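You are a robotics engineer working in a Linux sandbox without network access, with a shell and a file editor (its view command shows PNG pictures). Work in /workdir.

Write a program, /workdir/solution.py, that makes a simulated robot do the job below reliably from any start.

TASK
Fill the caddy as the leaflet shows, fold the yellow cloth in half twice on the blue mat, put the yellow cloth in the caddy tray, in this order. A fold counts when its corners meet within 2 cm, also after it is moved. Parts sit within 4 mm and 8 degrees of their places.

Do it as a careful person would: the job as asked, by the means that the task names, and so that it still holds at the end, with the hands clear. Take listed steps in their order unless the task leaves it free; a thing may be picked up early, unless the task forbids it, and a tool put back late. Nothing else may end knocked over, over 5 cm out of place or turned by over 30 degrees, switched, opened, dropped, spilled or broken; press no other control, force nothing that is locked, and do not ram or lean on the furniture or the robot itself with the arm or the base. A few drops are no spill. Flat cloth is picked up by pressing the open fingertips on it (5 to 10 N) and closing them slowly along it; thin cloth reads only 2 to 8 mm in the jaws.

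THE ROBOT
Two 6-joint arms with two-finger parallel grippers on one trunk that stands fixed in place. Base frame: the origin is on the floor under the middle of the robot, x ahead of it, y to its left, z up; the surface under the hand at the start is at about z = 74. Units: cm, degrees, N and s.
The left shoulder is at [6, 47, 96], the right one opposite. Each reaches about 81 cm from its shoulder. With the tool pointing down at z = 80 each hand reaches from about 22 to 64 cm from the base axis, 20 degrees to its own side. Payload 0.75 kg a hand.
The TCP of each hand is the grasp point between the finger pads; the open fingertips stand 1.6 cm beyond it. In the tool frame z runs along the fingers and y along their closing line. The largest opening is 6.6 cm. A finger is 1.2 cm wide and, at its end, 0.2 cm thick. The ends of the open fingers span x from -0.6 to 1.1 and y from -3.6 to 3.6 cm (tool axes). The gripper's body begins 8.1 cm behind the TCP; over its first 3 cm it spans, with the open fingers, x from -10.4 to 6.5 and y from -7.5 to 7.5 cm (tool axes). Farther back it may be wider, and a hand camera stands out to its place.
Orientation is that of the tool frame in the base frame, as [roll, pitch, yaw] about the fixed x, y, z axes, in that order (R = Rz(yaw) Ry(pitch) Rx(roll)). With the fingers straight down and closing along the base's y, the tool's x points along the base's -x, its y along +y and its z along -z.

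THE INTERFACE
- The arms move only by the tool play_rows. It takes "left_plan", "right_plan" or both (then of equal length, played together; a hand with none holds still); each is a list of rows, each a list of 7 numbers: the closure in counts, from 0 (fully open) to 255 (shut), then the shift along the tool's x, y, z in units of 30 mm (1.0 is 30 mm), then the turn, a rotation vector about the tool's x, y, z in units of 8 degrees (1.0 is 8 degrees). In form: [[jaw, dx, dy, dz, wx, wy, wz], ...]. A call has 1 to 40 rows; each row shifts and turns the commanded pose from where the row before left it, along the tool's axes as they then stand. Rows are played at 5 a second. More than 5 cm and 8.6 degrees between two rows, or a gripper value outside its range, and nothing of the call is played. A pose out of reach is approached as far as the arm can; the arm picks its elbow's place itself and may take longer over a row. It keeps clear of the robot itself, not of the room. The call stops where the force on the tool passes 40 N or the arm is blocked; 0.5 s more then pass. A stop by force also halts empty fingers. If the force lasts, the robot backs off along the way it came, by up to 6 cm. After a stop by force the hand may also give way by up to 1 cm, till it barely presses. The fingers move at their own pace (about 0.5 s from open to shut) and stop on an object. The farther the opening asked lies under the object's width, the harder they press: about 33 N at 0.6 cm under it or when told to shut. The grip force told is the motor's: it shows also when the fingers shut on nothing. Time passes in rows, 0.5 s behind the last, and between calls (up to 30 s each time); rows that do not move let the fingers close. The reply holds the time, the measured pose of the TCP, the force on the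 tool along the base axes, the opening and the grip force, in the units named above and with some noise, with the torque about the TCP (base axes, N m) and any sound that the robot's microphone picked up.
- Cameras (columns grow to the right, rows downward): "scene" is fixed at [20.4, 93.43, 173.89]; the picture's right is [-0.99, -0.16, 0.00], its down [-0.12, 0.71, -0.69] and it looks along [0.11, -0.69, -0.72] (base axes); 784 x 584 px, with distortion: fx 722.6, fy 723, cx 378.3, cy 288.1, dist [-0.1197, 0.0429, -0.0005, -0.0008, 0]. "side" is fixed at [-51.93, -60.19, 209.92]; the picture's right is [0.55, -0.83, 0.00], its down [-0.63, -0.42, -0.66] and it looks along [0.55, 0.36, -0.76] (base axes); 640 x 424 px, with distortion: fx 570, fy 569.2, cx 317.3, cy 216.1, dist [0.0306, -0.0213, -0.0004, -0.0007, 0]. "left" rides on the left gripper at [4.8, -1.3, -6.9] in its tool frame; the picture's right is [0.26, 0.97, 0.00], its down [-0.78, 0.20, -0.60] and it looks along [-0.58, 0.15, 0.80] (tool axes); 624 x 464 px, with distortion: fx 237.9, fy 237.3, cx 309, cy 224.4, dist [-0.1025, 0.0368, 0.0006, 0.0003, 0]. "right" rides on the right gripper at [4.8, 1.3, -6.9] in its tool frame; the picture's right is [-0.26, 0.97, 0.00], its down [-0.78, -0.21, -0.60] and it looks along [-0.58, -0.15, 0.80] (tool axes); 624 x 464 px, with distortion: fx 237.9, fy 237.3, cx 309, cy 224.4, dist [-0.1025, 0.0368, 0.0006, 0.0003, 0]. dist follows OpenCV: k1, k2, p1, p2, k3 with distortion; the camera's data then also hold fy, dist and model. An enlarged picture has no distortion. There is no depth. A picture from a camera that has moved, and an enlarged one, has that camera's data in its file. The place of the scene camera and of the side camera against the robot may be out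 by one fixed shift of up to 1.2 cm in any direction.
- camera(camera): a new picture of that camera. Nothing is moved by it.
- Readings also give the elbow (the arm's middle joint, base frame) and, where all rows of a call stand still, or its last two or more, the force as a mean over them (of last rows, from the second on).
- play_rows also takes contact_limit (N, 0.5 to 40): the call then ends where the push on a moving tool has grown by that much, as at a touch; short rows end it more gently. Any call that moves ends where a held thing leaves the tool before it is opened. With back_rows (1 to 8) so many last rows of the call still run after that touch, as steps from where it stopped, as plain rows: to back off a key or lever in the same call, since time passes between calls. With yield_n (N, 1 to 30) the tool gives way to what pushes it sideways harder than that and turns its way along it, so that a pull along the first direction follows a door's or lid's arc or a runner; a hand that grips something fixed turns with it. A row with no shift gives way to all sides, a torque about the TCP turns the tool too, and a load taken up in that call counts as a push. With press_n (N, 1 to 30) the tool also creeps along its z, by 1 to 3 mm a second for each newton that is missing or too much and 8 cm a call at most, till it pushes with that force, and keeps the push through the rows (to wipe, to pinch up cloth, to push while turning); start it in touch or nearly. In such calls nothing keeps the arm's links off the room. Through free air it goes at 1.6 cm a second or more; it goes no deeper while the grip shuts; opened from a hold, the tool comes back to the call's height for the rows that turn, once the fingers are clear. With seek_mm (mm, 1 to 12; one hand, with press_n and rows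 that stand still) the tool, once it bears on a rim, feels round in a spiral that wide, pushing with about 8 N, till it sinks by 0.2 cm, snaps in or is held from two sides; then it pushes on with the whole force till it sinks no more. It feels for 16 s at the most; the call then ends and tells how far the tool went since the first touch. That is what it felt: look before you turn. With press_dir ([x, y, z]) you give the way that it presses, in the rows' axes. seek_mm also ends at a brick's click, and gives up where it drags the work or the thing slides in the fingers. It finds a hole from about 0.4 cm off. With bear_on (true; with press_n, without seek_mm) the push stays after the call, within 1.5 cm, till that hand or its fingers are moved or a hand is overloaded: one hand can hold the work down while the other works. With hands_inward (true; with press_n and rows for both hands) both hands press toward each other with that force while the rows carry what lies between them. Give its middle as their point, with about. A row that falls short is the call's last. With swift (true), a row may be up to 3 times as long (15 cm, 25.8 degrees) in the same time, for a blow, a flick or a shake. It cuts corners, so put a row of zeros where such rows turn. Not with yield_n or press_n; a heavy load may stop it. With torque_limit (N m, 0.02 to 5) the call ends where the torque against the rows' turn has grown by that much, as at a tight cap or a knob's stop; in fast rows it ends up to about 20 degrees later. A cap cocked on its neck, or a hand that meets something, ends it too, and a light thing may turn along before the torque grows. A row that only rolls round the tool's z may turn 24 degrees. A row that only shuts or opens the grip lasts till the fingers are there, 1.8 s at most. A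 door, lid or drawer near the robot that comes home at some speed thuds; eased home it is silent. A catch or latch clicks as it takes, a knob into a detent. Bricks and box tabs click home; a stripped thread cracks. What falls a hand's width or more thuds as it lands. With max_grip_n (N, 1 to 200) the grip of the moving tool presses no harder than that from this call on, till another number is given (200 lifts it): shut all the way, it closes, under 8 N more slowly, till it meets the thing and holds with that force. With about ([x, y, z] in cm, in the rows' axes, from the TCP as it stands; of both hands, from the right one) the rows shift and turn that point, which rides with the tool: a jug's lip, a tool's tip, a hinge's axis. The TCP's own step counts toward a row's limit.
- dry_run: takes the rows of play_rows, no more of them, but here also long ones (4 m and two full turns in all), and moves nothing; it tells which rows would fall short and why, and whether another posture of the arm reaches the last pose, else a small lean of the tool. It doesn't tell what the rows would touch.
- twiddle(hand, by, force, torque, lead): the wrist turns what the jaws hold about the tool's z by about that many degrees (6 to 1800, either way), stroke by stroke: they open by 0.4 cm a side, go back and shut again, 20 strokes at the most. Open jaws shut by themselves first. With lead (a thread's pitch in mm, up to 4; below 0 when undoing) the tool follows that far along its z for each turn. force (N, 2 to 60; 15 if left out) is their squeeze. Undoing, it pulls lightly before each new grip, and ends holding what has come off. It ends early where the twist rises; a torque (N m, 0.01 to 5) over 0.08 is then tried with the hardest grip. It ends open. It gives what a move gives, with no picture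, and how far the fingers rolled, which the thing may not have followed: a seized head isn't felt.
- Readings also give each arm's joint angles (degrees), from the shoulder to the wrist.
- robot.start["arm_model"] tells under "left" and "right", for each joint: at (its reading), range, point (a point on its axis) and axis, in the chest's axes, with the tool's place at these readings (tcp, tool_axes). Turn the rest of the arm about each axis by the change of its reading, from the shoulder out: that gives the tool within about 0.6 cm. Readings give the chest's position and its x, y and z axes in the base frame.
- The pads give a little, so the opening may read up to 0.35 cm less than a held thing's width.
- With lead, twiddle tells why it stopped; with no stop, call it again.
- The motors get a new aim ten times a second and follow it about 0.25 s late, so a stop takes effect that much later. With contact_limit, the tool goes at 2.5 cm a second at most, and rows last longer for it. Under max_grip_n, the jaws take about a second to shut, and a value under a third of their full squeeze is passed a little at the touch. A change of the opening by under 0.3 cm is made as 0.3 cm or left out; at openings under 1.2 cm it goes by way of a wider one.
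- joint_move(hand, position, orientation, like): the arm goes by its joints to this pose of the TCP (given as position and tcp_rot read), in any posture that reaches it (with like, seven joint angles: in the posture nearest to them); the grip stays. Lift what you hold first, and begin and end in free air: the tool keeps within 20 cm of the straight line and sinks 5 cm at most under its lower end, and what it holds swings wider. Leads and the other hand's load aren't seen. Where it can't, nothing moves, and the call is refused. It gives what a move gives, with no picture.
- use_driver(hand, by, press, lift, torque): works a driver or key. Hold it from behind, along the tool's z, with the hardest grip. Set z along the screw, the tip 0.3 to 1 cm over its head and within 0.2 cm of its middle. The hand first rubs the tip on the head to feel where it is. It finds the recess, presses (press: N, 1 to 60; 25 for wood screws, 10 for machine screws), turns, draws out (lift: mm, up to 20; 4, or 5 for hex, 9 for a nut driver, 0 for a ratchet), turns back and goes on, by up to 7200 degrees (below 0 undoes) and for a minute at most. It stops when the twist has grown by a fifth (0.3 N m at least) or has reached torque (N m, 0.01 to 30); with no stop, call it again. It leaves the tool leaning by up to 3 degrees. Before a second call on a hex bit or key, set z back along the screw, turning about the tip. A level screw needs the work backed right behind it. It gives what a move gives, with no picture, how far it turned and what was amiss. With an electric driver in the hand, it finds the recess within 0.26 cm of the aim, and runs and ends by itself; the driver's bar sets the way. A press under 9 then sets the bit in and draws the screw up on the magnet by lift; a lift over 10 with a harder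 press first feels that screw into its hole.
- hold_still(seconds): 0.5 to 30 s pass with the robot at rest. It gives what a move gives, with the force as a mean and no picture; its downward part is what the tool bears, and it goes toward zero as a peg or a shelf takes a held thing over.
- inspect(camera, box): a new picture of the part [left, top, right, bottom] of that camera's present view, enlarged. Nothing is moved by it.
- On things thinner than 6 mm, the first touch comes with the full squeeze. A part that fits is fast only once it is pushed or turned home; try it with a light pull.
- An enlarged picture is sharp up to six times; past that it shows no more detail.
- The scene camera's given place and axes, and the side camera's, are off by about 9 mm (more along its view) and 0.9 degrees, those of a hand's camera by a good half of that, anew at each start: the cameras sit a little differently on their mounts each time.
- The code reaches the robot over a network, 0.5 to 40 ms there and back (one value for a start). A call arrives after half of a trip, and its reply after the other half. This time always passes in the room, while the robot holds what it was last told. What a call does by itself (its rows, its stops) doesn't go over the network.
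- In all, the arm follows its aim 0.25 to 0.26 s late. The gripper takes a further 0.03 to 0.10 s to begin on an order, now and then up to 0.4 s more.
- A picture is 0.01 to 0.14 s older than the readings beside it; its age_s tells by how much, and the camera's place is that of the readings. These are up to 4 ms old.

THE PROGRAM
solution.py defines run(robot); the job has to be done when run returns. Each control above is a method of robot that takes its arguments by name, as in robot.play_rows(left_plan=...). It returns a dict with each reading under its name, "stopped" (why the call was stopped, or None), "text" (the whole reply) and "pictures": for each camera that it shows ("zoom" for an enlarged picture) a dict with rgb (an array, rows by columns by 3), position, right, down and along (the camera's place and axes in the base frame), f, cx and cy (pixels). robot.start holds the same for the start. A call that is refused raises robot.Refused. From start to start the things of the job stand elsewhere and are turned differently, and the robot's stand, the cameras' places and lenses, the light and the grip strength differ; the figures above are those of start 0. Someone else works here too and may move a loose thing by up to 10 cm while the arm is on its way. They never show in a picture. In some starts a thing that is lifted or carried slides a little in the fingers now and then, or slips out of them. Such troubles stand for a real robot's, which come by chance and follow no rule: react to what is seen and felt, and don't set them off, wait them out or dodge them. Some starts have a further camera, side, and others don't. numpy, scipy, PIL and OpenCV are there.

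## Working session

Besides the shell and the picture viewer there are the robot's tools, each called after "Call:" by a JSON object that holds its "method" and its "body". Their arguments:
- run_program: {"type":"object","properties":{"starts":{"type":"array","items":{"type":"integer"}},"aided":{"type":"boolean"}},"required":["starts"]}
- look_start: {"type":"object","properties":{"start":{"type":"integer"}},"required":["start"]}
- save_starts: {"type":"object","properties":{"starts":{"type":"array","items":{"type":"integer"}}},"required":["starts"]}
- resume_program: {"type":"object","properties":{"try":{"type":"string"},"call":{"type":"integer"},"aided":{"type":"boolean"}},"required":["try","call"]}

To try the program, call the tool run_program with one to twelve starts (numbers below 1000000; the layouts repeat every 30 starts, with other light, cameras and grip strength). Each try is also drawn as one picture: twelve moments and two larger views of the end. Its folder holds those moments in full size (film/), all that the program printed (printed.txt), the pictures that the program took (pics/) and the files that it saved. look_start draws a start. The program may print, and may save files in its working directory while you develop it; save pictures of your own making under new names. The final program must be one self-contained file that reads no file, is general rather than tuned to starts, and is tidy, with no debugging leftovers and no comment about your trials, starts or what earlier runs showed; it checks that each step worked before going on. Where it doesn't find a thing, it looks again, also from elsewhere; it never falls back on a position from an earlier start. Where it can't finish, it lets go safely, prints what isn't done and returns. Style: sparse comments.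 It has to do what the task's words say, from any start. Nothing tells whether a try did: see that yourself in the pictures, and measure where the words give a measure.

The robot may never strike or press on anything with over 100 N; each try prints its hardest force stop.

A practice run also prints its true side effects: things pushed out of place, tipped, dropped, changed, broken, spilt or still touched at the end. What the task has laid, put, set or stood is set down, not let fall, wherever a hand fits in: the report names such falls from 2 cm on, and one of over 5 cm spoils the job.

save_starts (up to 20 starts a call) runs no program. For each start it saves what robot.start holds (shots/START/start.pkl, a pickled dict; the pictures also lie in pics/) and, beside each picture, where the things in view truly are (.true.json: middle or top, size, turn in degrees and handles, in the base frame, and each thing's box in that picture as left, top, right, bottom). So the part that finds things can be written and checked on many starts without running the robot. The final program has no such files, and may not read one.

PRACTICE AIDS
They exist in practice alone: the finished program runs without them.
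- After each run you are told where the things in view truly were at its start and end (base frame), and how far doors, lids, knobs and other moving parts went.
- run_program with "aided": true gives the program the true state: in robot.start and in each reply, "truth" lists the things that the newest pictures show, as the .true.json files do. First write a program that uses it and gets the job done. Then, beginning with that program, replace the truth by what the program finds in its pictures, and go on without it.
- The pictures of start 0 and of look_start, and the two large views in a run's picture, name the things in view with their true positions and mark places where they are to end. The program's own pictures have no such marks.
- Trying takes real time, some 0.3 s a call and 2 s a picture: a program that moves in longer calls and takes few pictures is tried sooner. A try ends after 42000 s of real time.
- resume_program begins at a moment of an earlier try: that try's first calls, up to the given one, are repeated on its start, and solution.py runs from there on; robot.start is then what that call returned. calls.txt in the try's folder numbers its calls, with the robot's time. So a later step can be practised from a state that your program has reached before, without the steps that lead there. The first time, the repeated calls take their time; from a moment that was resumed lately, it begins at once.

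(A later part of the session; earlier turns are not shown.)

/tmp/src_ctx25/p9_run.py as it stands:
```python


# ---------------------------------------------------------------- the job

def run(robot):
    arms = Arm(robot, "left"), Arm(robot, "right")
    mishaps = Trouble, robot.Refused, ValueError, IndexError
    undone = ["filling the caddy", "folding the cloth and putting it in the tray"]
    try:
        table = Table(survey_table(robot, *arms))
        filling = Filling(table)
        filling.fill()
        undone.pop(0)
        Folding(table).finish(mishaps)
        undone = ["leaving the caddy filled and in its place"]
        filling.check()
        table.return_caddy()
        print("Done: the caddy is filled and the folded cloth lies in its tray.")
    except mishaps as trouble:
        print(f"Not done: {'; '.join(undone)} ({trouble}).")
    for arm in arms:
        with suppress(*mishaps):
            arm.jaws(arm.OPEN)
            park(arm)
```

View /workdir/view/a.png

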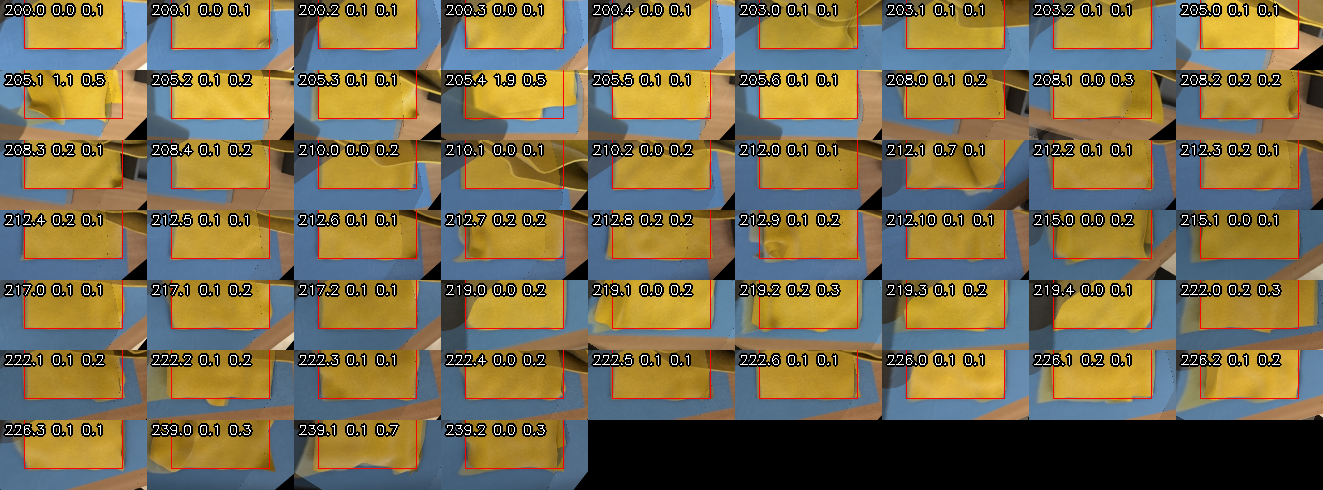

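```bash
cd /workdir; wc src/*.py; sed -n 1,260p src/p7_fold.py
```

```text
   327   1615  13501 src/p1_core.py
   115    634   5115 src/p2_view.py
   271   1462  12689 src/p3_survey.py
   121    901   6935 src/p4_items.py
   129    812   6537 src/p4b_table.py
   272   1729  14727 src/p5_caddy.py
   305   1852  14640 src/p6_cloth.py
   673   4433  37988 src/p7_fold.py
    30    116   1098 src/p9_run.py
  2243  13554 113230 total


# ---------------------------------------------------------------- folding

# How the right and left hand hold an edge: their distance, how they point inward and where their cameras are.
Hold = namedtuple("Hold", "span splays cameras", defaults=((20, -20), (-1, 1)))
# The middle of the front edge of the robot's own stand. Cloth is drawn over it, and taken where it sticks out.
EDGE = np.array([STAND_FRONT, 2, 0])
# The strip's way down (short of its place, height). Its edges drag before the rest lands, which keeps them together.
LANDING = np.array([(-23, 15), (-22, 13.7), (-17.5, 12.1), (-12, 10.5), (-6, 4.5), (-2.5, 2), (0, 1.5)])
# The folded cloth is pinched this far from its middle, and its corners must be seen to meet within this distance.
BEAK, MEET = 7.3, 1.9


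def arc(radius, *elevations):
    return [radius * heading(180 - elevation) for elevation in elevations]


class Folding:
    """The bench is where both hands can spread the cloth: x runs away from its near right corner, y to the left."""

    def __init__(self, table):
        self.table, self.left, self.right, self.tried = table, table.left, table.right, []
        self.retake = self.take_from_mat
        self.brinks = {arm: self.find_brink(arm) for arm in (self.right, self.left)}
        self.arrange()

    @property
    def tray(self):
        return np.r_[placed(self.table.caddy, [0, TRAY_ROW]), self.table.caddy[2]]

    def arrange(self):
        """Choose the places for both folds, and slide the caddy aside if it is in their way."""
        table, left, right, aside = self.table, self.left, self.right, heading(self.table.caddy[2])
        shift = min((0, 3, 5, 7, 9), key=lambda s: self.choose_bench(table.caddy + [*s * aside, 0])[0] + 6 * (s > 0) + s)
        if shift:
            table.shift_caddy(shift * aside)
        self.bench = self.choose_bench(table.caddy)[1]
        self.yaw = self.bench[2]
        most = int(bearing(left.outward(self.at(2, 12)))) + 40
        self.quarter = self.choose_place(table.caddy, CLOTH / 2, [(right, (13, 2), 73), (right, (3, 2), 68)],
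                                         [(-10.5, 0), (-9, -9)], (most - 15, most))[1]
        self.splays = np.interp(norm(self.quarter[:2] - right.shoulder[:2]), (52, 68), (38, 60)), -60

    def choose_bench(self, caddy):
        reaches = [(self.right, (0, 2), 65), (self.right, (CREASE, -12.6), 57.5), (self.right, (31, 2.4), 79),
                   (self.left, (25, 16), 68), (self.left, (9, 15), 56)]
        return self.choose_place(caddy, CLOTH, reaches, [(-10, 0), (-10, CLOTH)], (-15, 22))

    def choose_place(self, caddy, size, reaches, overhangs, yaws):
        """The cost and the place of the near right corner where a square of this size had best lie.

        Reaches are points that an arm must get to, each with its greatest distance from the shoulder.
        Overhangs are points that must stay in front of the robot's stand.
        """
        mat, options = self.table.mat, []
        spots = grid(mat[:2] - size / 2, 22, 1.0).reshape(-1, 1, 2)
        for yaw in range(*yaws, 3):
            def at(points):
                return spots + placed(np.array([0, 0, yaw]), points)

            rim = at(np.linspace(CORNERS, np.roll(CORNERS, 1, 0), 4, endpoint=False).reshape(-1, 2) * size / CLOTH)
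            beyond = np.hstack([norm(at([point]) - arm.shoulder[:2]) - most for arm, point, most in reaches])
            cramped = np.hstack([24 - norm(rim - self.left.shoulder[:2]), STAND_FRONT - at(overhangs)[..., 0],
                                 2 - outside(caddy, CADDY_SIZE, rim), 3.3 - outside(caddy, CADDY_SIZE, rim[:, :3]),
                                 -MAT_SIZE[1] / 2 - 3 - local(mat, rim)[..., 1]])
            cost = (40 * np.maximum(cramped, 0).sum(-1) + 350 / size ** 2 * np.maximum(outside(mat, MAT_SIZE, rim) + 2, 0).sum(-1)
                    + (10 * np.maximum(beyond, 0) + 0.1 * np.maximum(beyond + 5, 0) ** 2).sum(-1))
            options.append((cost.min(), np.r_[spots[cost.argmin(), 0], yaw]))
        return min(options, key=first)

    def at(self, x, y, z=0):
        return placed(self.bench, [x, y, MAT_TOP + z])

    def clear(self, arm, tool, room=2, hand=hand_points(2.5)):
        """The pose, raised until the hand is clear of what stands on the table."""
        options = (shifted(tool, z=z) for z in range(16))
        return next((t for t in options if self.table.room(arm, t, hand) > room), tool)

    def stand_by(self):
        arm, rest = self.right, pose((32, -28), 97, 40)
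        if norm(arm.pose[:3] - rest[:3]) > 4:
            arm.move(raised(arm.pose, CLEAR - 4), raised(shifted(arm.pose, -6 * arm.outward(arm.pose)), CLEAR))
            arm.swing(rest)

    def peer(self, arm, point, distance, turn=0):
        """Look at the point from as nearly straight above as the arm can."""
        ahead = arm.outward(point)
        point = point[:2] - 0.1 * distance * heading(bearing(ahead) + turn)
        stances = [facing(at_height(point, TABLE), distance, bearing(ahead) + turn, tilt * ahead)
                   for tilt in range(-10, 61, 5)]
        stance = next((s for s in stances if arm.reaches(s, 58)), within_reach(arm, stances[4]))
        arm.opening = arm.OPEN
        sweep({arm: [raised(arm.pose, min(stance[2], CLEAR)), self.clear(arm, stance)]}, 4)
        return look(arm)

    def find_cloth(self, near, distance=44):
        self.stand_by()
        views, patch = [], None
        for turn, elsewhere in ((0, (14, 14)), (50, (14, -10)), (-50, (14, 38)), (0, None)):
            views.append(self.peer(self.left, near, distance, turn))
            try:
                patch = Patch(views, near)
            except Trouble:
                near = elsewhere and self.at(*elsewhere)
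                continue
            if patch.bare.mean() > 0.97:
                break
            near = (patch.middle + patch.rim[~patch.bare].mean(0)) / 2
        if patch is None:
            raise Trouble("the cloth was not found")
        return patch

    def pinches(self, arm, point, ridges, count=1):
        """The best poses with both fingertips on the point, closing about square to a ridge, with their cost."""
        options = [((turn / 10) ** 2 + (tilt / 40) ** 2 + (heading(ridge) @ arm.outward(point) < -0.3), ridge + turn, tilt)
                   for ridge in ridges for turn in range(-40, 41, 8) for tilt in range(-44, 49, 4)]
        for room in (1, -0.3) if abs(outside(self.table.caddy, CADDY_SIZE, point)) > 2.2 else ():
            found = []
            for cost, yaw, tilt in sorted(options):
                tool = tilted(at_height(point, MAT_TOP), yaw, tilt)
                if (len(found) < count and arm.stretch(tool) < 60 and arm.reaches(tool, 57.5 + abs(tilt) / 18)
                        and min(self.table.room(arm, shifted(tool, z=z), hand_points(5)) for z in (0, 6)) > room):
                    found.append((cost, tool))
            if found:
                return found
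        raise Trouble(f"the {arm.name} hand does not reach the cloth")

    def pinch_pair(self, aims):
        """For each arm's point and ridge, a pose that leaves room for the other hand."""
        right, left = self.right, self.left
        rights, lefts = (self.pinches(arm, *aims[arm], 60) for arm in (right, left))
        trees = [KDTree(hand_cloud(right, tool)) for _, tool in rights]
        clouds = [np.concatenate([hand_cloud(left, shifted(tool, z=z)) for z in (0, 4, 8)]) for _, tool in lefts]
        for _, i, j in sorted((a[0] + b[0], i, j) for i, a in enumerate(rights) for j, b in enumerate(lefts)):
            if trees[i].query(clouds[j], distance_upper_bound=2.5)[0].min() > 2.5:
                return {right: rights[i][1], left: lefts[j][1]}
        raise Trouble("there is no room for both hands")

    def reaching(self, arm, point, spin, tilt):
        """The pose with the fingertips on the point and about this tilt."""
        for (turn, room), option in product(((0, 0.3), (-10, -0.1), (-15, -0.6)), sorted(range(5, 57, 2), key=lambda t: abs(t - tilt))):
            tool = tilted(at_height(point, MAT_TOP), spin + turn, option)
            if arm.reaches(tool, 60) and self.table.room(arm, tool, hand_points(4.5)) > room:
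                return tool
        raise Trouble(f"the {arm.name} hand does not reach the cloth")

    def approach(self, tools):
        """Bring the hands over these poses, the left one first."""
        left, right = self.left, self.right
        if left in tools:
            sweep({left: [raised(left.pose, TABLE + 8), shifted(tools[left], z=7)]}, 4, wait=0)
        else:
            park(left)
        if right in tools:
            right.swing(shifted(tools[right], -8 * right.outward(tools[right]), 13))
            sweep({right: [shifted(tools[right], z=7)]}, wait=0)

    def span(self):
        return norm(fingertips(self.left) - fingertips(self.right))

    def carry(self, hold, places, stops, step=4.5, ground=MAT_TOP):
        """Move the right hand through stops (x, z and maybe a pitch) over a place, with the left one abreast."""
        paths = {self.right: [], self.left: []}
        for (x, z, *pitch), place in zip(stops, np.broadcast_to(places, (len(stops), 3))):
            point = placed(place, [x, 0, ground + z])
            for (arm, path), splay, camera, least in zip(paths.items(), hold.splays, hold.cameras, (32, 0)):
                tool = flat_hold(point, place[2], max(*pitch or [90], least), splay, 0, camera)
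                path.append(self.clear(arm, reachable(arm, tool), 0.5))
                point = backed(shifted(path[-1], hold.span * heading(place[2] + 90)), -TIP)[:3]
        sweep(paths, step)

    def over_stand(self, hold, stops, step=3):
        self.carry(hold, EDGE - [0, hold.span / 2, 0], stops, step, STAND_TOP)

    def over_bench(self, hold, stops):
        self.carry(hold, np.r_[self.at(0, 2.5)[:2], self.yaw], stops, 3)

    def stretch(self, span, most):
        """Let the cloth hang from both hands and pull it taut between them. Gives their distance."""
        left, right = self.left, self.right
        self.over_stand(Hold(span), [(9, 31)], 4.5)
        while (span := self.span()) < most:
            way = unit(fingertips(left) - fingertips(right)) @ left.tool[:3, :3]
            right.note(left.play([left.row()] * 12, press_n=5, press_dir=way.tolist()))
            if self.span() < span + 1.3:
                mark('stretched', None, before=span, span=self.span())  # dev
                return self.span()
        raise Trouble("the hands do not both hold the cloth")

    def comb(self, hold, hang):
        """Draw the hanging cloth over the stand's edge, so that no corner tucks under when it is drawn this way again."""
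        self.over_stand(hold, [(8, hang + 2), (5, hang - 6.5), *arc(hang - 6.5, 75, 50), *arc(hang - 5.5, 36),
                               *arc(hang + 1, 32), *arc(hang + 6, 60), (3, hang + 4)])

    def straighten(self, hold):
        """Bend the hanging strip's edges toward the robot, so that they trail when it is drawn away."""
        self.over_stand(hold, [(9, 10.5), *arc(7.5, 90, 65, 40, 20, 40, 65, 90), (9, 10.5)], 4.5)

    def put_down(self):
        """Lay whatever the hands hold on the mat and draw them back."""
        if self.left.opening == self.right.opening == 0 and self.span() < 14 and self.right.gap > 0.1:
            release(self.left, way=(0, 6))
        holders = [arm for arm in (self.right, self.left) if arm.opening == 0]
        if self.right not in holders:
            self.stand_by()
        elif self.left not in holders:
            park(self.left)
        span = min(self.span() - 1, 24) if len(holders) == 2 else 12
        if holders:
            high = max(*(fingertips(arm)[2] for arm in holders), STAND_TOP + 12) - MAT_TOP
            stops = (18, high), (28, max(high - 8, 16)), (24, 20), (12, 11), (1, 3)
            follow({arm: [reachable(arm, shifted(arm.pose, z=z)) for z in (3, 6, 9)] for arm in holders})
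            try:
                sweep({arm: [self.clear(arm, dangling(arm, self.at(x, 3 + span * (arm is self.left), z),
                                                      self.yaw - 60 * arm.side)) for x, z in stops]
                       for arm in holders}, 4.5)
            finally:
                release(*holders)
            self.stand_by()

    def take_from_mat(self):
        """The left hand pinches the cloth where it sticks out farthest."""
        patch = self.find_cloth(self.at(13, 14)[:2])
        left, rim = self.left, patch.rim[::3]
        cost = (sum(norm(rim - spot) < 4 for spot in self.tried[-2:]) + ~patch.bare[::3] - norm(rim - patch.middle) / 50
                + 3 * (outside(self.table.caddy, CADDY_SIZE, rim) < 6) + 3 * (norm(rim - left.shoulder[:2]) > 66)
                + 3 * (rim[:, 0] < STAND_FRONT + 10) + 2 * (outside(self.table.mat, MAT_SIZE, rim) > 3))
        spot = rim[cost.argmin()]
        self.tried.append(spot)
        inward = patch.inward(spot)
        tool = self.pinches(left, spot + 3.5 * inward, bearing(inward) + np.arange(0, 360, 90))[0][1]
        sweep({left: [shifted(tool, z=12)]}, 4, wait=0)
        pinch({left: tool}, (3.5, 4.5, 6))

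    def take_from_stand(self):
        self.stand_by()
        self.take_corner(self.left, -20, 1)
        self.left.move(shifted(self.left.pose, (6, 0), 15))

    def take_from_tray(self):
        right, tray = self.right, self.tray
        park(self.left)
        patch = Patch([self.peer(right, tray, 30)], tray, FLOOR + 0.7, ["dark"])
        inside = np.minimum(KDTree(patch.rim).query(patch.points)[0], -outside(tray, TRAY_SIZE, patch.points) - 2)
        if inside.max() < 1.5:
            raise Trouble("the cloth is not in the tray")
        spot = patch.points[np.argmax(np.minimum(inside, 3) - norm(patch.points - placed(tray, [-12, -10])) / 100)]
        tool = shifted(self.pinches(right, spot, [bearing(right.outward(spot))])[0][1], z=0.7)
        sweep({right: [shifted(tool, z=10)]}, 4, wait=0)
        pinch({right: tool}, (3.4, 4.5, 6))

    def pick_up(self):
        """One hand takes the cloth from where it was left, or else from where it is found. Gives that hand and the other."""
        for take in dict.fromkeys((self.retake, self.take_from_mat, self.take_from_stand, self.take_from_tray)):
            with suppress(Trouble):
                take()
                self.retake = self.take_from_mat
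                return sorted((self.left, self.right), key=lambda arm: arm.opening)
            self.put_down()
```

```bash
cd /workdir; sed -n 260,620p src/p7_fold.py
```

```text
            self.put_down()
        raise Trouble("the cloth could not be picked up")

    def find_tip(self, holder, taker, near, way, back, heights, depth=2):
        views = []
        for turn, z in zip((18, -18, 0), heights):
            around = way - turn * taker.side
            aim = around + 8 * taker.side
            tool = pose(near[:2] - back * heading(around), z + 0.17 * back, aim, 80 * heading(aim))
            taker.swing(self.clear(taker, tool))
            views.append(look(taker))
        return lowest_corner(views, fingertips(holder), depth)

    def take_tip(self, holder, taker, depth, twist):
        """One hand lets the cloth hang and the other takes its lowest corner. Gives the length between them."""
        def aloft(arm, y):
            point = np.array([38.0, y * arm.side, 126.0])
            return dangling(arm, point, bearing(arm.outward(point)))

        if taker.opening == 0:
            sweep({holder: [aloft(holder, 7)], taker: [aloft(taker, 7)]}, 4, wait=0)
            check_hold(holder)
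            taker.jaws(taker.OPEN)
            sweep({taker: [aloft(taker, 24)]}, 4, wait=0)
        else:
            sweep({holder: [dangling(holder, fingertips(holder) + [0, 0, 28], holder.pose[5]), aloft(holder, 7)]},
                  4, wait=0)
        top = backed(aloft(holder, 7), -TIP)[:3]
        way = bearing(taker.outward(top)) - 42 * taker.side
        taker.opening = taker.OPEN
        tip = self.find_tip(holder, taker, top, way, 21, (95, 92, 89))
        mark('length', None, length=norm(tip - top))  # dev
        turn = wrap(way + 180 - bearing(tip - top))
        turn = np.clip(wrap(turn - np.clip(turn, -40, 40) + twist), -140, 140)
        goal = top + [0, 0, 95 - tip[2]]
        if goal[2] < 110:
            raise Trouble("the cloth hangs in a bundle")
        sweep({holder: [dangling(holder, goal, holder.pose[5] + turn)]}, wait=2)
        grasp = self.find_tip(holder, taker, goal + rot([0, 0, turn]) @ (tip - top), way, 13, (94.5, 93, 91), depth)
        mark('tip', None, tip=grasp)  # dev
        if not 88 < grasp[2] < goal[2] - 13 or not taker.reaches(level(grasp, way), 60):
            raise Trouble("the hanging corner is out of reach")
        sweep({taker: [level(grasp, way, 7), level(grasp, way, -0.5)]}, 2)
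        taker.settle(level(grasp, way, -0.5), 0.4, 2, height=0.3)
        taker.jaws(0, rows=4)
        mark('caught', taker, gap=10 * taker.gap)  # dev
        return norm(fingertips(holder) - grasp)

    def unfold(self):
        """Pass the cloth from hand to hand until they hold opposite corners, and go on to neighbouring ones."""
        (holder, taker), cornered, misses = self.pick_up(), False, 0
        for count in range(8):
            length = self.take_tip(holder, taker, 2 + 0.3 * (count % 4), (0, 60, -60)[misses % 3])
            misses = misses + 1 if taker.gap < 0.05 else 0
            if misses:
                continue
            if cornered and length > 28:
                self.lay_triangle(Hold(min(length + 2, 36)))
                with suppress(Trouble):
                    return self.open_triangle()
                mark('closed', None)  # dev
                release(self.left)
                park(self.left)
                holder, taker = self.left, self.right
            holder, taker, cornered = taker, holder, True
        raise Trouble("the cloth does not hang open")

    def lay_triangle(self, hold):
        """Lay the two free corners down one on the other."""
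        self.over_stand(Hold(24), [(15, 26)], 4.5)
        self.comb(hold, 20.5)
        self.over_bench(hold, [(27, 26), (26, 21), (19, 17), (4, 5), (1, 3)])
        release(self.left)

    def open_triangle(self):
        """The left hand takes only the upper of the two corners and turns it up like a page."""
        left, anchor, ahead = self.left, fingertips(self.right), heading(self.yaw)
        rim = Patch([self.peer(left, self.at(15, 19), 36)], self.at(14, 14)).rim
        apex = rim[rim @ ahead > (rim @ ahead).max() - 4]
        spot = apex.mean(0) - 2 * ahead
        mark('trail', left, spot=spot, wide=np.ptp(apex @ left_of(ahead)), far=norm(spot - anchor[:2]))  # dev
        if np.ptp(apex @ left_of(ahead)) > 16 or norm(spot - anchor[:2]) < 16:
            raise Trouble("no corner trails behind")
        tool = self.pinches(left, spot, [self.yaw - 135])[0][1]
        sweep({left: [shifted(tool, z=12)]}, 4, wait=0)
        for back, opening in (0, 2.8), (1, 2.9), (-0.5, 3.1), (1.6, 3.3):
            with suppress(Trouble):
                for _ in range(2):
                    if left.gap > 0.6:
                        pinch({left: shifted(tool, -back * ahead)}, [opening])
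        if left.gap > 0.29:
            raise Trouble("the upper corner does not come up alone")
        edge = fingertips(left) - anchor
        sweep({left: [dangling(left, anchor + rot(at_height(-angle * left_of(ahead), 0)) @ edge, tool[5])
                      for angle in (30, 60, 90)]})
        mark('paged', left)  # dev

    def take_hem(self, outline):
        """Pinch up both ends of the near edge."""
        spots = {}
        for arm, corner, tip in zip((self.right, self.left), outline.corners[[0, 3]], outline.tips[[0, 3]]):
            corner = tip + min(norm(corner - tip), 1.5) * unit(corner - tip)
            spots[arm] = placed(np.r_[corner, outline.yaw], [3.1, -2.5 * arm.side])
        tools = self.pinch_pair({arm: (spot, [outline.yaw - 90 * arm.side]) for arm, spot in spots.items()})
        self.approach(tools)
        pinch(tools, (4, 5))

    def survey_stand(self, arm):
        arm.opening = arm.OPEN
        arm.swing(flat_hold(placed(EDGE, [5, 15 * arm.side, STAND_TOP + 20]), 0, 90, 0, 0, arm.side))
        return look(arm)

    def find_brink(self, arm):
        """How much farther out than expected this arm sees the stand's front, dark against the floor."""
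        park(self.left)
        spots = at_height(grid(EDGE[:2] + [0.45, 0], 9, 0.05)[::5, 156:-156], STAND_TOP - 6)
        view = self.survey_stand(arm)
        light = np.clip(sample(view.rgb.max(-1), view.project(spots)), 90, 140).mean(0)
        steps = ndimage.gaussian_filter1d(light, 2, order=1)
        mark('brink', None, x=spots[0, steps.argmax(), 0] - spots[..., 0].mean(), step=steps.max())  # dev
        return spots[0, steps.argmax(), 0] - spots[..., 0].mean() if steps.max() > 1 else 0

    def find_overhang(self, arm):
        """The part of the cloth that sticks out over the stand's edge."""
        spots = yellow_spots(self.survey_stand(arm), at_height(grid(EDGE[:2] + [28.7, 0], 30, 0.15)[:, :60], STAND_TOP))
        if (spots[:, 0] > STAND_FRONT).sum() < 60:
            raise Trouble("the cloth does not stick out over the stand")
        return spots

    def take_corner(self, arm, splay, camera):
        """Get the lower finger under the overhang's corner on this arm's side and clamp it."""
        def aim(x, z, low, slant):
            point = [STAND_FRONT + self.brinks[arm] + x, y - inset * arm.side, STAND_TOP + z]
            tool = flat_hold(point, 0, 180 + 18 * low, splay - low * (slant * arm.side + splay), arm.OPEN, camera)
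            return tool, off_stand(arm, tool, point)

        def stop(x, z, low):
            return self.clear(arm, sum(aim(x, z, low, slant)), 0.4, HAND_BODY)

        for inset, gap in (2.4, 0.6), (1.7, 0.3), (3.2, 0.4):
            spots = self.find_overhang(arm)
            y = np.percentile(spots[:, 1], 50 + 49.7 * arm.side)
            out = min(spots[np.abs(spots[:, 1] - y) < 4, 0].max() - STAND_FRONT, 3.5)
            slants = [s for s in (range(-20, 31, 5) if camera == arm.side else [30]) if arm.reaches(aim(5, -4, 1, s)[0], 60)]
            if not slants:
                raise Trouble(f"the {arm.name} hand does not reach the overhang")
            slant = min(slants, key=lambda s: aim(gap, -3, 1, s)[1][0] + abs(s - 15) / 120)
            arm.swing(stop(7, 8, 0.5), wait=0)
            with suppress(Trouble):
                sweep({arm: [stop(7, -2, 1)]})
                front = np.insert(grid((y - 3 * arm.side, STAND_TOP - 4), 4.5, 0.15), 0, STAND_FRONT + out, -1)
                droop = STAND_TOP - yellow_spots(look(arm), front)[:, 2].min(initial=STAND_TOP)
                under, tip = -np.clip(droop + 1.2, 4, 6.3), max(np.hypot(out - self.brinks[arm], droop) - 3, 0.5)
                mark('end', None, y=y, out=out, droop=droop, slant=slant, shift=aim(gap, -3, 1, slant)[1][0])  # dev
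                sweep({arm: [stop(5, under, 1), stop(gap, under, 1)]}, 2, wait=0)
                sweep({arm: [stop(gap + 0.4, -2, 1), stop(1.6, -0.3, 1), stop(1.6, 0.6, 0.8), stop(1.6, 0.8, 0), stop(tip, 1, 0)]}, 0.8)
                arm.settle(stop(tip - 0.2, 1, 0), 0.25, 2, height=0.4)
                arm.move(stop(tip, 0.55, 0))
                clamp(arm)
                mark('shut', None, gap=10 * arm.gap, hand=arm.name)  # dev
                return check_hold(arm)
            arm.jaws(arm.OPEN)
            arm.move(shifted(arm.pose, (6, 0)), shifted(arm.pose, (6, 0), 12))
        raise Trouble(f"the {arm.name} hand does not get hold of a corner")

    def take_corners(self, hold):
        """One hand after the other changes over to the overhang's corners, and they lift the cloth off the stand."""
        for arm, splay, camera in zip((self.right, self.left), hold.splays, hold.cameras):
            check_hold(self.left, self.right)
            release(arm)
            self.take_corner(arm, splay, camera)
        hold = hold._replace(span=self.span())
        self.carry(hold, [STAND_FRONT, fingertips(self.right)[1], 0],
                   [(1, 3.5, 170), (1, 10, 145), (8, 12, 135), (14, 17, 125), (14, 25, 100)], 3, STAND_TOP)
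        mark('up', self.left)  # dev
        return hold

    def drag(self, hold, right, left):
        """Draw the hanging cloth onto the stand until the hands are so far behind its edge."""
        yaw = np.degrees(np.arctan((left - right) / hold.span))
        stops = np.array([(5, 31), (5, 17), *arc(17, 75, 50, 25), *arc(right, 4)])
        self.carry(hold, [EDGE + [x, -hold.span / 2, -yaw * x / right] for x, _ in stops], stops * [0, 1], 3.5, STAND_TOP)
        check_hold(self.left, self.right)

    def measure_hang(self, hold):
        """How long the cloth is below the right and the left hand, by how far it trails on the stand."""
        self.drag(hold, 28, 28)
        behind = {arm: fingertips(arm) for arm in (self.right, self.left)}
        self.over_stand(hold, [(-22, 7), (-15, 14)])
        hangs = []
        for arm, tips in behind.items():
            spots = yellow_spots(look(arm), at_height(grid(tips[:2] + [23, 3 * arm.side], 8, 0.2), STAND_TOP + 0.2))
            hangs.append(np.max(spots[:, 0] - tips[0], initial=17))
        mark('tail', None, hangs=hangs, span=hold.span, behind=[t[0] for t in behind.values()])  # dev
        self.over_stand(hold, [(-13, 32)], 4.5)
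        return np.array(hangs)

    def square_up(self, rounds):
        """Change the held edge for the opposite one, by way of the stand, until the hands hold two true corners."""
        left, right, hold = self.left, self.right, Hold(min(self.span() - 3, 22))
        sweep({arm: [dangling(arm, at_height(fingertips(arm), 93), arm.pose[5])] for arm in (left, right)}, 4, wait=0)
        for count in range(6):
            span = self.stretch(hold.span - 1, CLOTH + 5)
            hold = Hold(min(0.95 * span, 26.5))
            hangs = self.measure_hang(hold)
            if hangs.min() < 19 and hangs.max() < 24:
                raise Trouble("the cloth does not hang open")
            hangs = np.where(hangs > 19, hangs, hangs.max())
            if count >= rounds and 24 < span < CLOTH and np.abs(hangs - 26.2).max() < 2:
                return hold
            self.drag(hold, *hangs - 3.2 - list(self.brinks.values()))
            mark('landed', None)  # dev
            hold = self.take_corners(hold)
        raise Trouble("the cloth does not hang straight")

    def smooth(self, corner, tip, diagonal):
        """One fingertip holds the cloth while the other strokes it out, from its tip to the corner's place."""
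        way, options = unit(unit(corner - tip) + diagonal), []
        spot = corner - max(2.2 * norm(corner - tip) + 1.4, 7.4) * way
        for arm in (self.left, self.right):
            with suppress(Trouble):
                cost, tool = self.pinches(arm, spot + 3.3 * way, bearing(way) + np.array([90, -90]))[0]
                options.append((cost + 3 * (arm is self.right), arm, tool))
        if options:
            _, arm, tool = min(options, key=first)
            side = np.sign(pose_frame(tool)[:2, 1] @ way)
            way = side * unit(pose_frame(tool)[:2, 1])
            tools = {arm: shifted(tool, -2.6 * way)}
            self.approach(tools)
            touch(tools, 1.3, 4)
            press({arm: rocking(arm, slope(arm) - 3 * side) + stroke(arm, 2.6 * way, arm.OPEN, 6)
                   + rocking(arm, 4.5 * side)}, 4)
            arm.move(shifted(arm.pose, z=4))

    def smooth_corners(self):
        """Stroke out the corners for as long as that helps. Gives the cloth and how far it is from flat."""
        before, near = np.full(4, 5.5), self.at(13, 14)[:2]
        while True:
            patch = self.find_cloth(near)
            place = patch.square(patch.outline(self.yaw))
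            corners = placed(place, CORNERS)
            tips = patch.nearest(corners)
            lacks = norm(corners - tips)
            off = np.abs(outside(np.r_[corners.mean(0), place[2]], CLOTH, patch.rim))
            mark('seen', None, lacks=lacks, off=np.percentile(off, (50, 98)), place=place, area=patch.area / 8.7)  # dev
            worst = np.argmax(lacks * (lacks < before - 0.3))
            if not 0.9 < lacks[worst] < before[worst] - 0.3 or np.median(off) > 0.5:
                return patch, max(*lacks, np.percentile(off, 98))
            before[worst], near = lacks[worst], placed(place, [13, 14])
            self.smooth(corners[worst], tips[worst], unit(corners[worst] - corners.mean(0)))

    def lay_flat(self):
        self.unfold()
        for count in range(4):
            hold = self.square_up(1 if count else 2)
            self.over_bench(hold, [(31, 31), (31, 27.5), (28, 26), (23, 24), (13, 15, 75), (5, 5, 60), (2, 1.3, 60)])
            self.left.opening = self.right.opening = 1.5
            self.over_bench(hold, [(2, 1.3, 60), (2, 1.3, 60), (-2, 0.9, 100), (-2, 11, 100)])
            patch, off = self.smooth_corners()
            mark('smoothed', None, near=off, area=patch.area / 8.7)  # dev
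            if off < 1.3 + 0.1 * count:
                return patch
            self.take_hem(patch.outline(self.yaw))
        raise Trouble("the cloth does not lie flat")

    def first_fold(self, patch):
        """Lift the cloth by both ends of its middle line, so that its halves hang together, and lay them on the mat."""
        arms = right, left = self.right, self.left
        place = patch.square(patch.outline(self.yaw))
        tools = {right: self.reaching(right, placed(place, [14.6, 2.7]), place[2] + 90, 45),
                 left: self.reaching(left, placed(place, [14.6, CLOTH - 3]), place[2] - 90, 9)}
        self.approach(tools)
        pinch(tools, [4.5])
        sweep({arm: [shifted(arm.pose, z=MAT_TOP + 15 - fingertips(arm)[2])] for arm in arms}, 2)
        hold = Hold(CLOTH - 5.9, [-arm.side * norm(arm.pose[3:5]) for arm in arms])
        mark('hung1', None, span=self.span(), leans=hold.splays)  # dev
        self.straighten(hold)
        self.over_bench(hold, LANDING + [15, 0])
        check_hold(left, right)
        mark('lay1', None)  # dev
        return hold

    def change_grip(self, hold):
        """Rest the strip on the stand with its right end sticking out, and take it by that end."""
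        left, right, out = self.left, self.right, self.brinks[self.right] - 0.3
        sweep({arm: [reachable(arm, shifted(arm.pose, z=z)) for z in (6, 16)] for arm in (right, left)}, 2)
        turns = np.array([(9, -12, 0, 15), (7, -13, 30, 16), (3, -14, 60, 16)] + [(out, 8 + y, 90, z) for y, z in LANDING])
        self.carry(hold, turns[:, :3] + [STAND_FRONT, 0, 0], turns[:, 2:] * [0, 1], 3, STAND_TOP)
        mark('strip', None)  # dev
        return self.take_corners(Hold(0, self.splays, (-1, -1)))

    def second_fold(self, hold):
        """Lay half of the hanging strip on the mat and bring the held corners down on the free ones."""
        def along(place, stops, step):
            self.carry(hold._replace(span=hold.span + 0.6), np.r_[placed(place, [0, 2.1]), place[2]], stops, step)
            check_hold(left, right)

        left, right, place, hang = self.left, self.right, self.quarter, CLOTH - 1.6
        back = -min(9, place[0] - STAND_FRONT - 5)
        along(place, [(back, hang + 3)], 4)
        mark('hung2', None)  # dev
        along(place, [(back, hang), (back + 3.5, hang - 1.2, 92), (back + 9, hang - 2.5, 95), (9, hang - 4.5, 98),
                      (13, hang - 8.4, 105), (15.5, 14, 100), (13.5, 12.3, 75), (11, 10.3, 58), (9, 8.5, 45)], 2)
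        patch = Patch([look(right), look(left)], place, MAT_TOP + 0.5)
        corners = [patch.corner(heading(place[2] - way), place[:2], 8) for way in (135, 155, 170)]
        turns = wrap(bearing(np.array([corner.inward for corner in corners])) - 45 - place[2])
        corner, turn = min(zip(corners, turns), key=lambda option: option[0].blunt + abs(option[1]) / 10)
        mark('laid', None, corner=corner.point, off=local(place, corner.point), blunt=corner.blunt, turn=turn)  # dev
        if corner.blunt > 5.5 or abs(turn) > 30:
            raise Trouble("the strip's free end does not lie flat")
        target = np.r_[corner.point, place[2] + 0.7 * np.clip(turn, -20, 20)]
        along(target, [(5, 5.7, 30), (2.7, 3.3, 10), (2.7, 1.6, 0)], 1.5)
        mark('down', left)  # dev
        unclamp(left, right)
        square = self.find_square(np.r_[placed(target, [7, 7]), target[2]])
        self.check_corners(square, MAT_TOP)
        return square

    def check_corners(self, square, ground):
        """Look closely, from three sides, whether the cloth's four corners meet."""
        corner, spreads = placed(square, [-CLOTH / 4, -CLOTH / 4, ground + 0.5]), []
        stances = [facing(corner, 14, way, 36 * heading(way)) for way in square[2] + np.array([10, 45, 80])]
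        arm = max(self.right, self.left, key=lambda arm: sum(map(arm.reaches, stances)))
        arm.opening = arm.OPEN
        stances = [self.clear(arm, reachable(arm, stance)) for stance in stances]
        self.approach({arm: stances[0]})
        for stance in stances:
            sweep({arm: [stance]}, wait=2)
            spreads.append(corner_spread(magnify(look(arm), corner, 5), corner, square[2]))
            mark('close', None, hand=arm.name, corner=corner, yaw=square[2], spread=spreads[-1])  # dev
        arm.move(raised(arm.pose, TABLE + 15))
        if max(spreads) > MEET or np.count_nonzero(spreads) < 2:
            raise Trouble("its corners do not meet")

    def find_square(self, near):
        self.stand_by()
        outline = Patch([self.peer(self.left, near, 26)], near, MAT_TOP + 0.5).outline(near[2])
        mark('square', None, sides=outline.sides, lack=norm(outline.tips - outline.corners), yaw=outline.yaw)  # dev
        if not CREASE - 2 < outline.sides.min() <= outline.sides.max() < CREASE + 1.2:
            raise Trouble("the second fold is not even")
        return np.r_[outline.corners.mean(0), outline.yaw]

    def slide(self, arm, square, goal):
        """The open fingertips push the folded cloth to another place."""
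        way, turn = goal[:2] - square[:2], wrap(goal[2] - square[2])
        far = max(square[:2], goal[:2], key=lambda point: norm(point - arm.shoulder[:2]))
        tools = {arm: shifted(self.pinches(arm, far, [bearing(arm.outward(far)) - turn / 2])[0][1], square[:2] - far, 0.5)}
        self.approach(tools)
        touch(tools, arm.OPEN, 3)
        press({arm: gliding(arm, way, turn)}, 3)
        arm.move(shifted(arm.pose, z=5))

    def launch(self, tray):
        """The folded cloth's place in front of the tray, with its closed corner toward the right hand."""
        for offset in (-19, -8.5), (-19, -7), (-19, -5), (-17, -10), (-15, -11), (-13, -13):
            spot = placed(tray, offset)
            with suppress(Trouble):
                way = self.pinches(self.right, spot + self.right.outward(spot), [bearing(spot - tray[:2])])[0][1][5]
                place = np.r_[spot + BEAK * heading(way), way + 135]
                if place[0] > STAND_FRONT + 12:
                    return place
```

```bash
cd /workdir; cat src/p9_run.py; cat dev/mf.sh; cat dev/full.py; cat dev/ed.py
```

```text
# ---------------------------------------------------------------- the job

def run(robot):
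    robot = Spy(robot)  # dev
    arms = Arm(robot, "left"), Arm(robot, "right")
    ROBOT[:] = robot, *arms  # dev
    mishaps = Trouble, robot.Refused, ValueError, IndexError, TypeError, cv2.error
    undone = ["filling the caddy", "folding the cloth and putting it in the tray"]
    try:
        table = Table(survey_table(robot, *arms))
        filling = Filling(table)
        surveyed(table)  # dev
        filling.fill()
        undone.pop(0)
        Folding(table).finish(mishaps)
        undone = ["leaving the caddy filled and in its place"]
        filling.check()
        if not table.caddy_is_home():
            raise Trouble("the caddy does not slide back")
        print("Done: the caddy is filled and the folded cloth lies in its tray.")
    except mishaps as trouble:
        failed(trouble)  # dev
        print(f"Not done: {'; '.join(undone)} ({trouble}).")
    for arm in arms:
        with suppress(*mishaps):
            arm.jaws(arm.OPEN)
            park(arm)
    ended()  # dev
#!/bin/sh
# mf.sh [extra dev files]: whole program with the hook; mf.sh final: the finished program
cd /workdir
if [ "$1" = final ]; then cat src/p*.py | grep -v '# dev$' > solution.py; else cat src/p*.py dev/hook.py dev/full.py "$@" > solution.py; fi
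python3 -m py_compile solution.py; python3 dev/lint.py; wc -l solution.py
import traceback
SHOTS = {'hung1', 'hung2', 'fail', 'short', 'lay1', 'landed', 'strip', 'tail', 'closed', 'ended'}
LIMIT = 3600
class Enough(BaseException): pass
def surveyed(table):
    ROBOT.append(table); L, R = table.left, table.right; del ROBOT[3]; LOG['table'] = None; TABLE_[:] = [table]
    LOG['state'] = dict(L=L.error, R=R.error, mat=table.mat, caddy=table.caddy, bal=(L.balance, R.balance))
TABLE_ = []
def begin(F):
    LOG['state']['caddy_end'] = F.table.caddy; LOG['state']['bench'] = F.bench; dump()
    if time.time() - T0 > LIMIT: raise Trouble('time')
    CYCLE[0] += 1
def failed(e):
    mark('fail', None, why=str(e) if isinstance(e, Trouble) else traceback.format_exc()[-500:])
def ended():
    mark('ended', None); dump(); print('t', NOW[0], round(time.time() - T0))
def ed(f,*pairs):
    f='/workdir/'+f; s=open(f).read()
    for a,b in zip(pairs[::2],pairs[1::2]):
        if isinstance(a,tuple):
            i=s.index(a[0]); j=s.index(a[1],i) if a[1] else len(s); s=s[:i]+b+s[j:]
        else:
            assert s.count(a)==1,(s.count(a),a); s=s.replace(a,b)
    open(f,'w').write(s)
```

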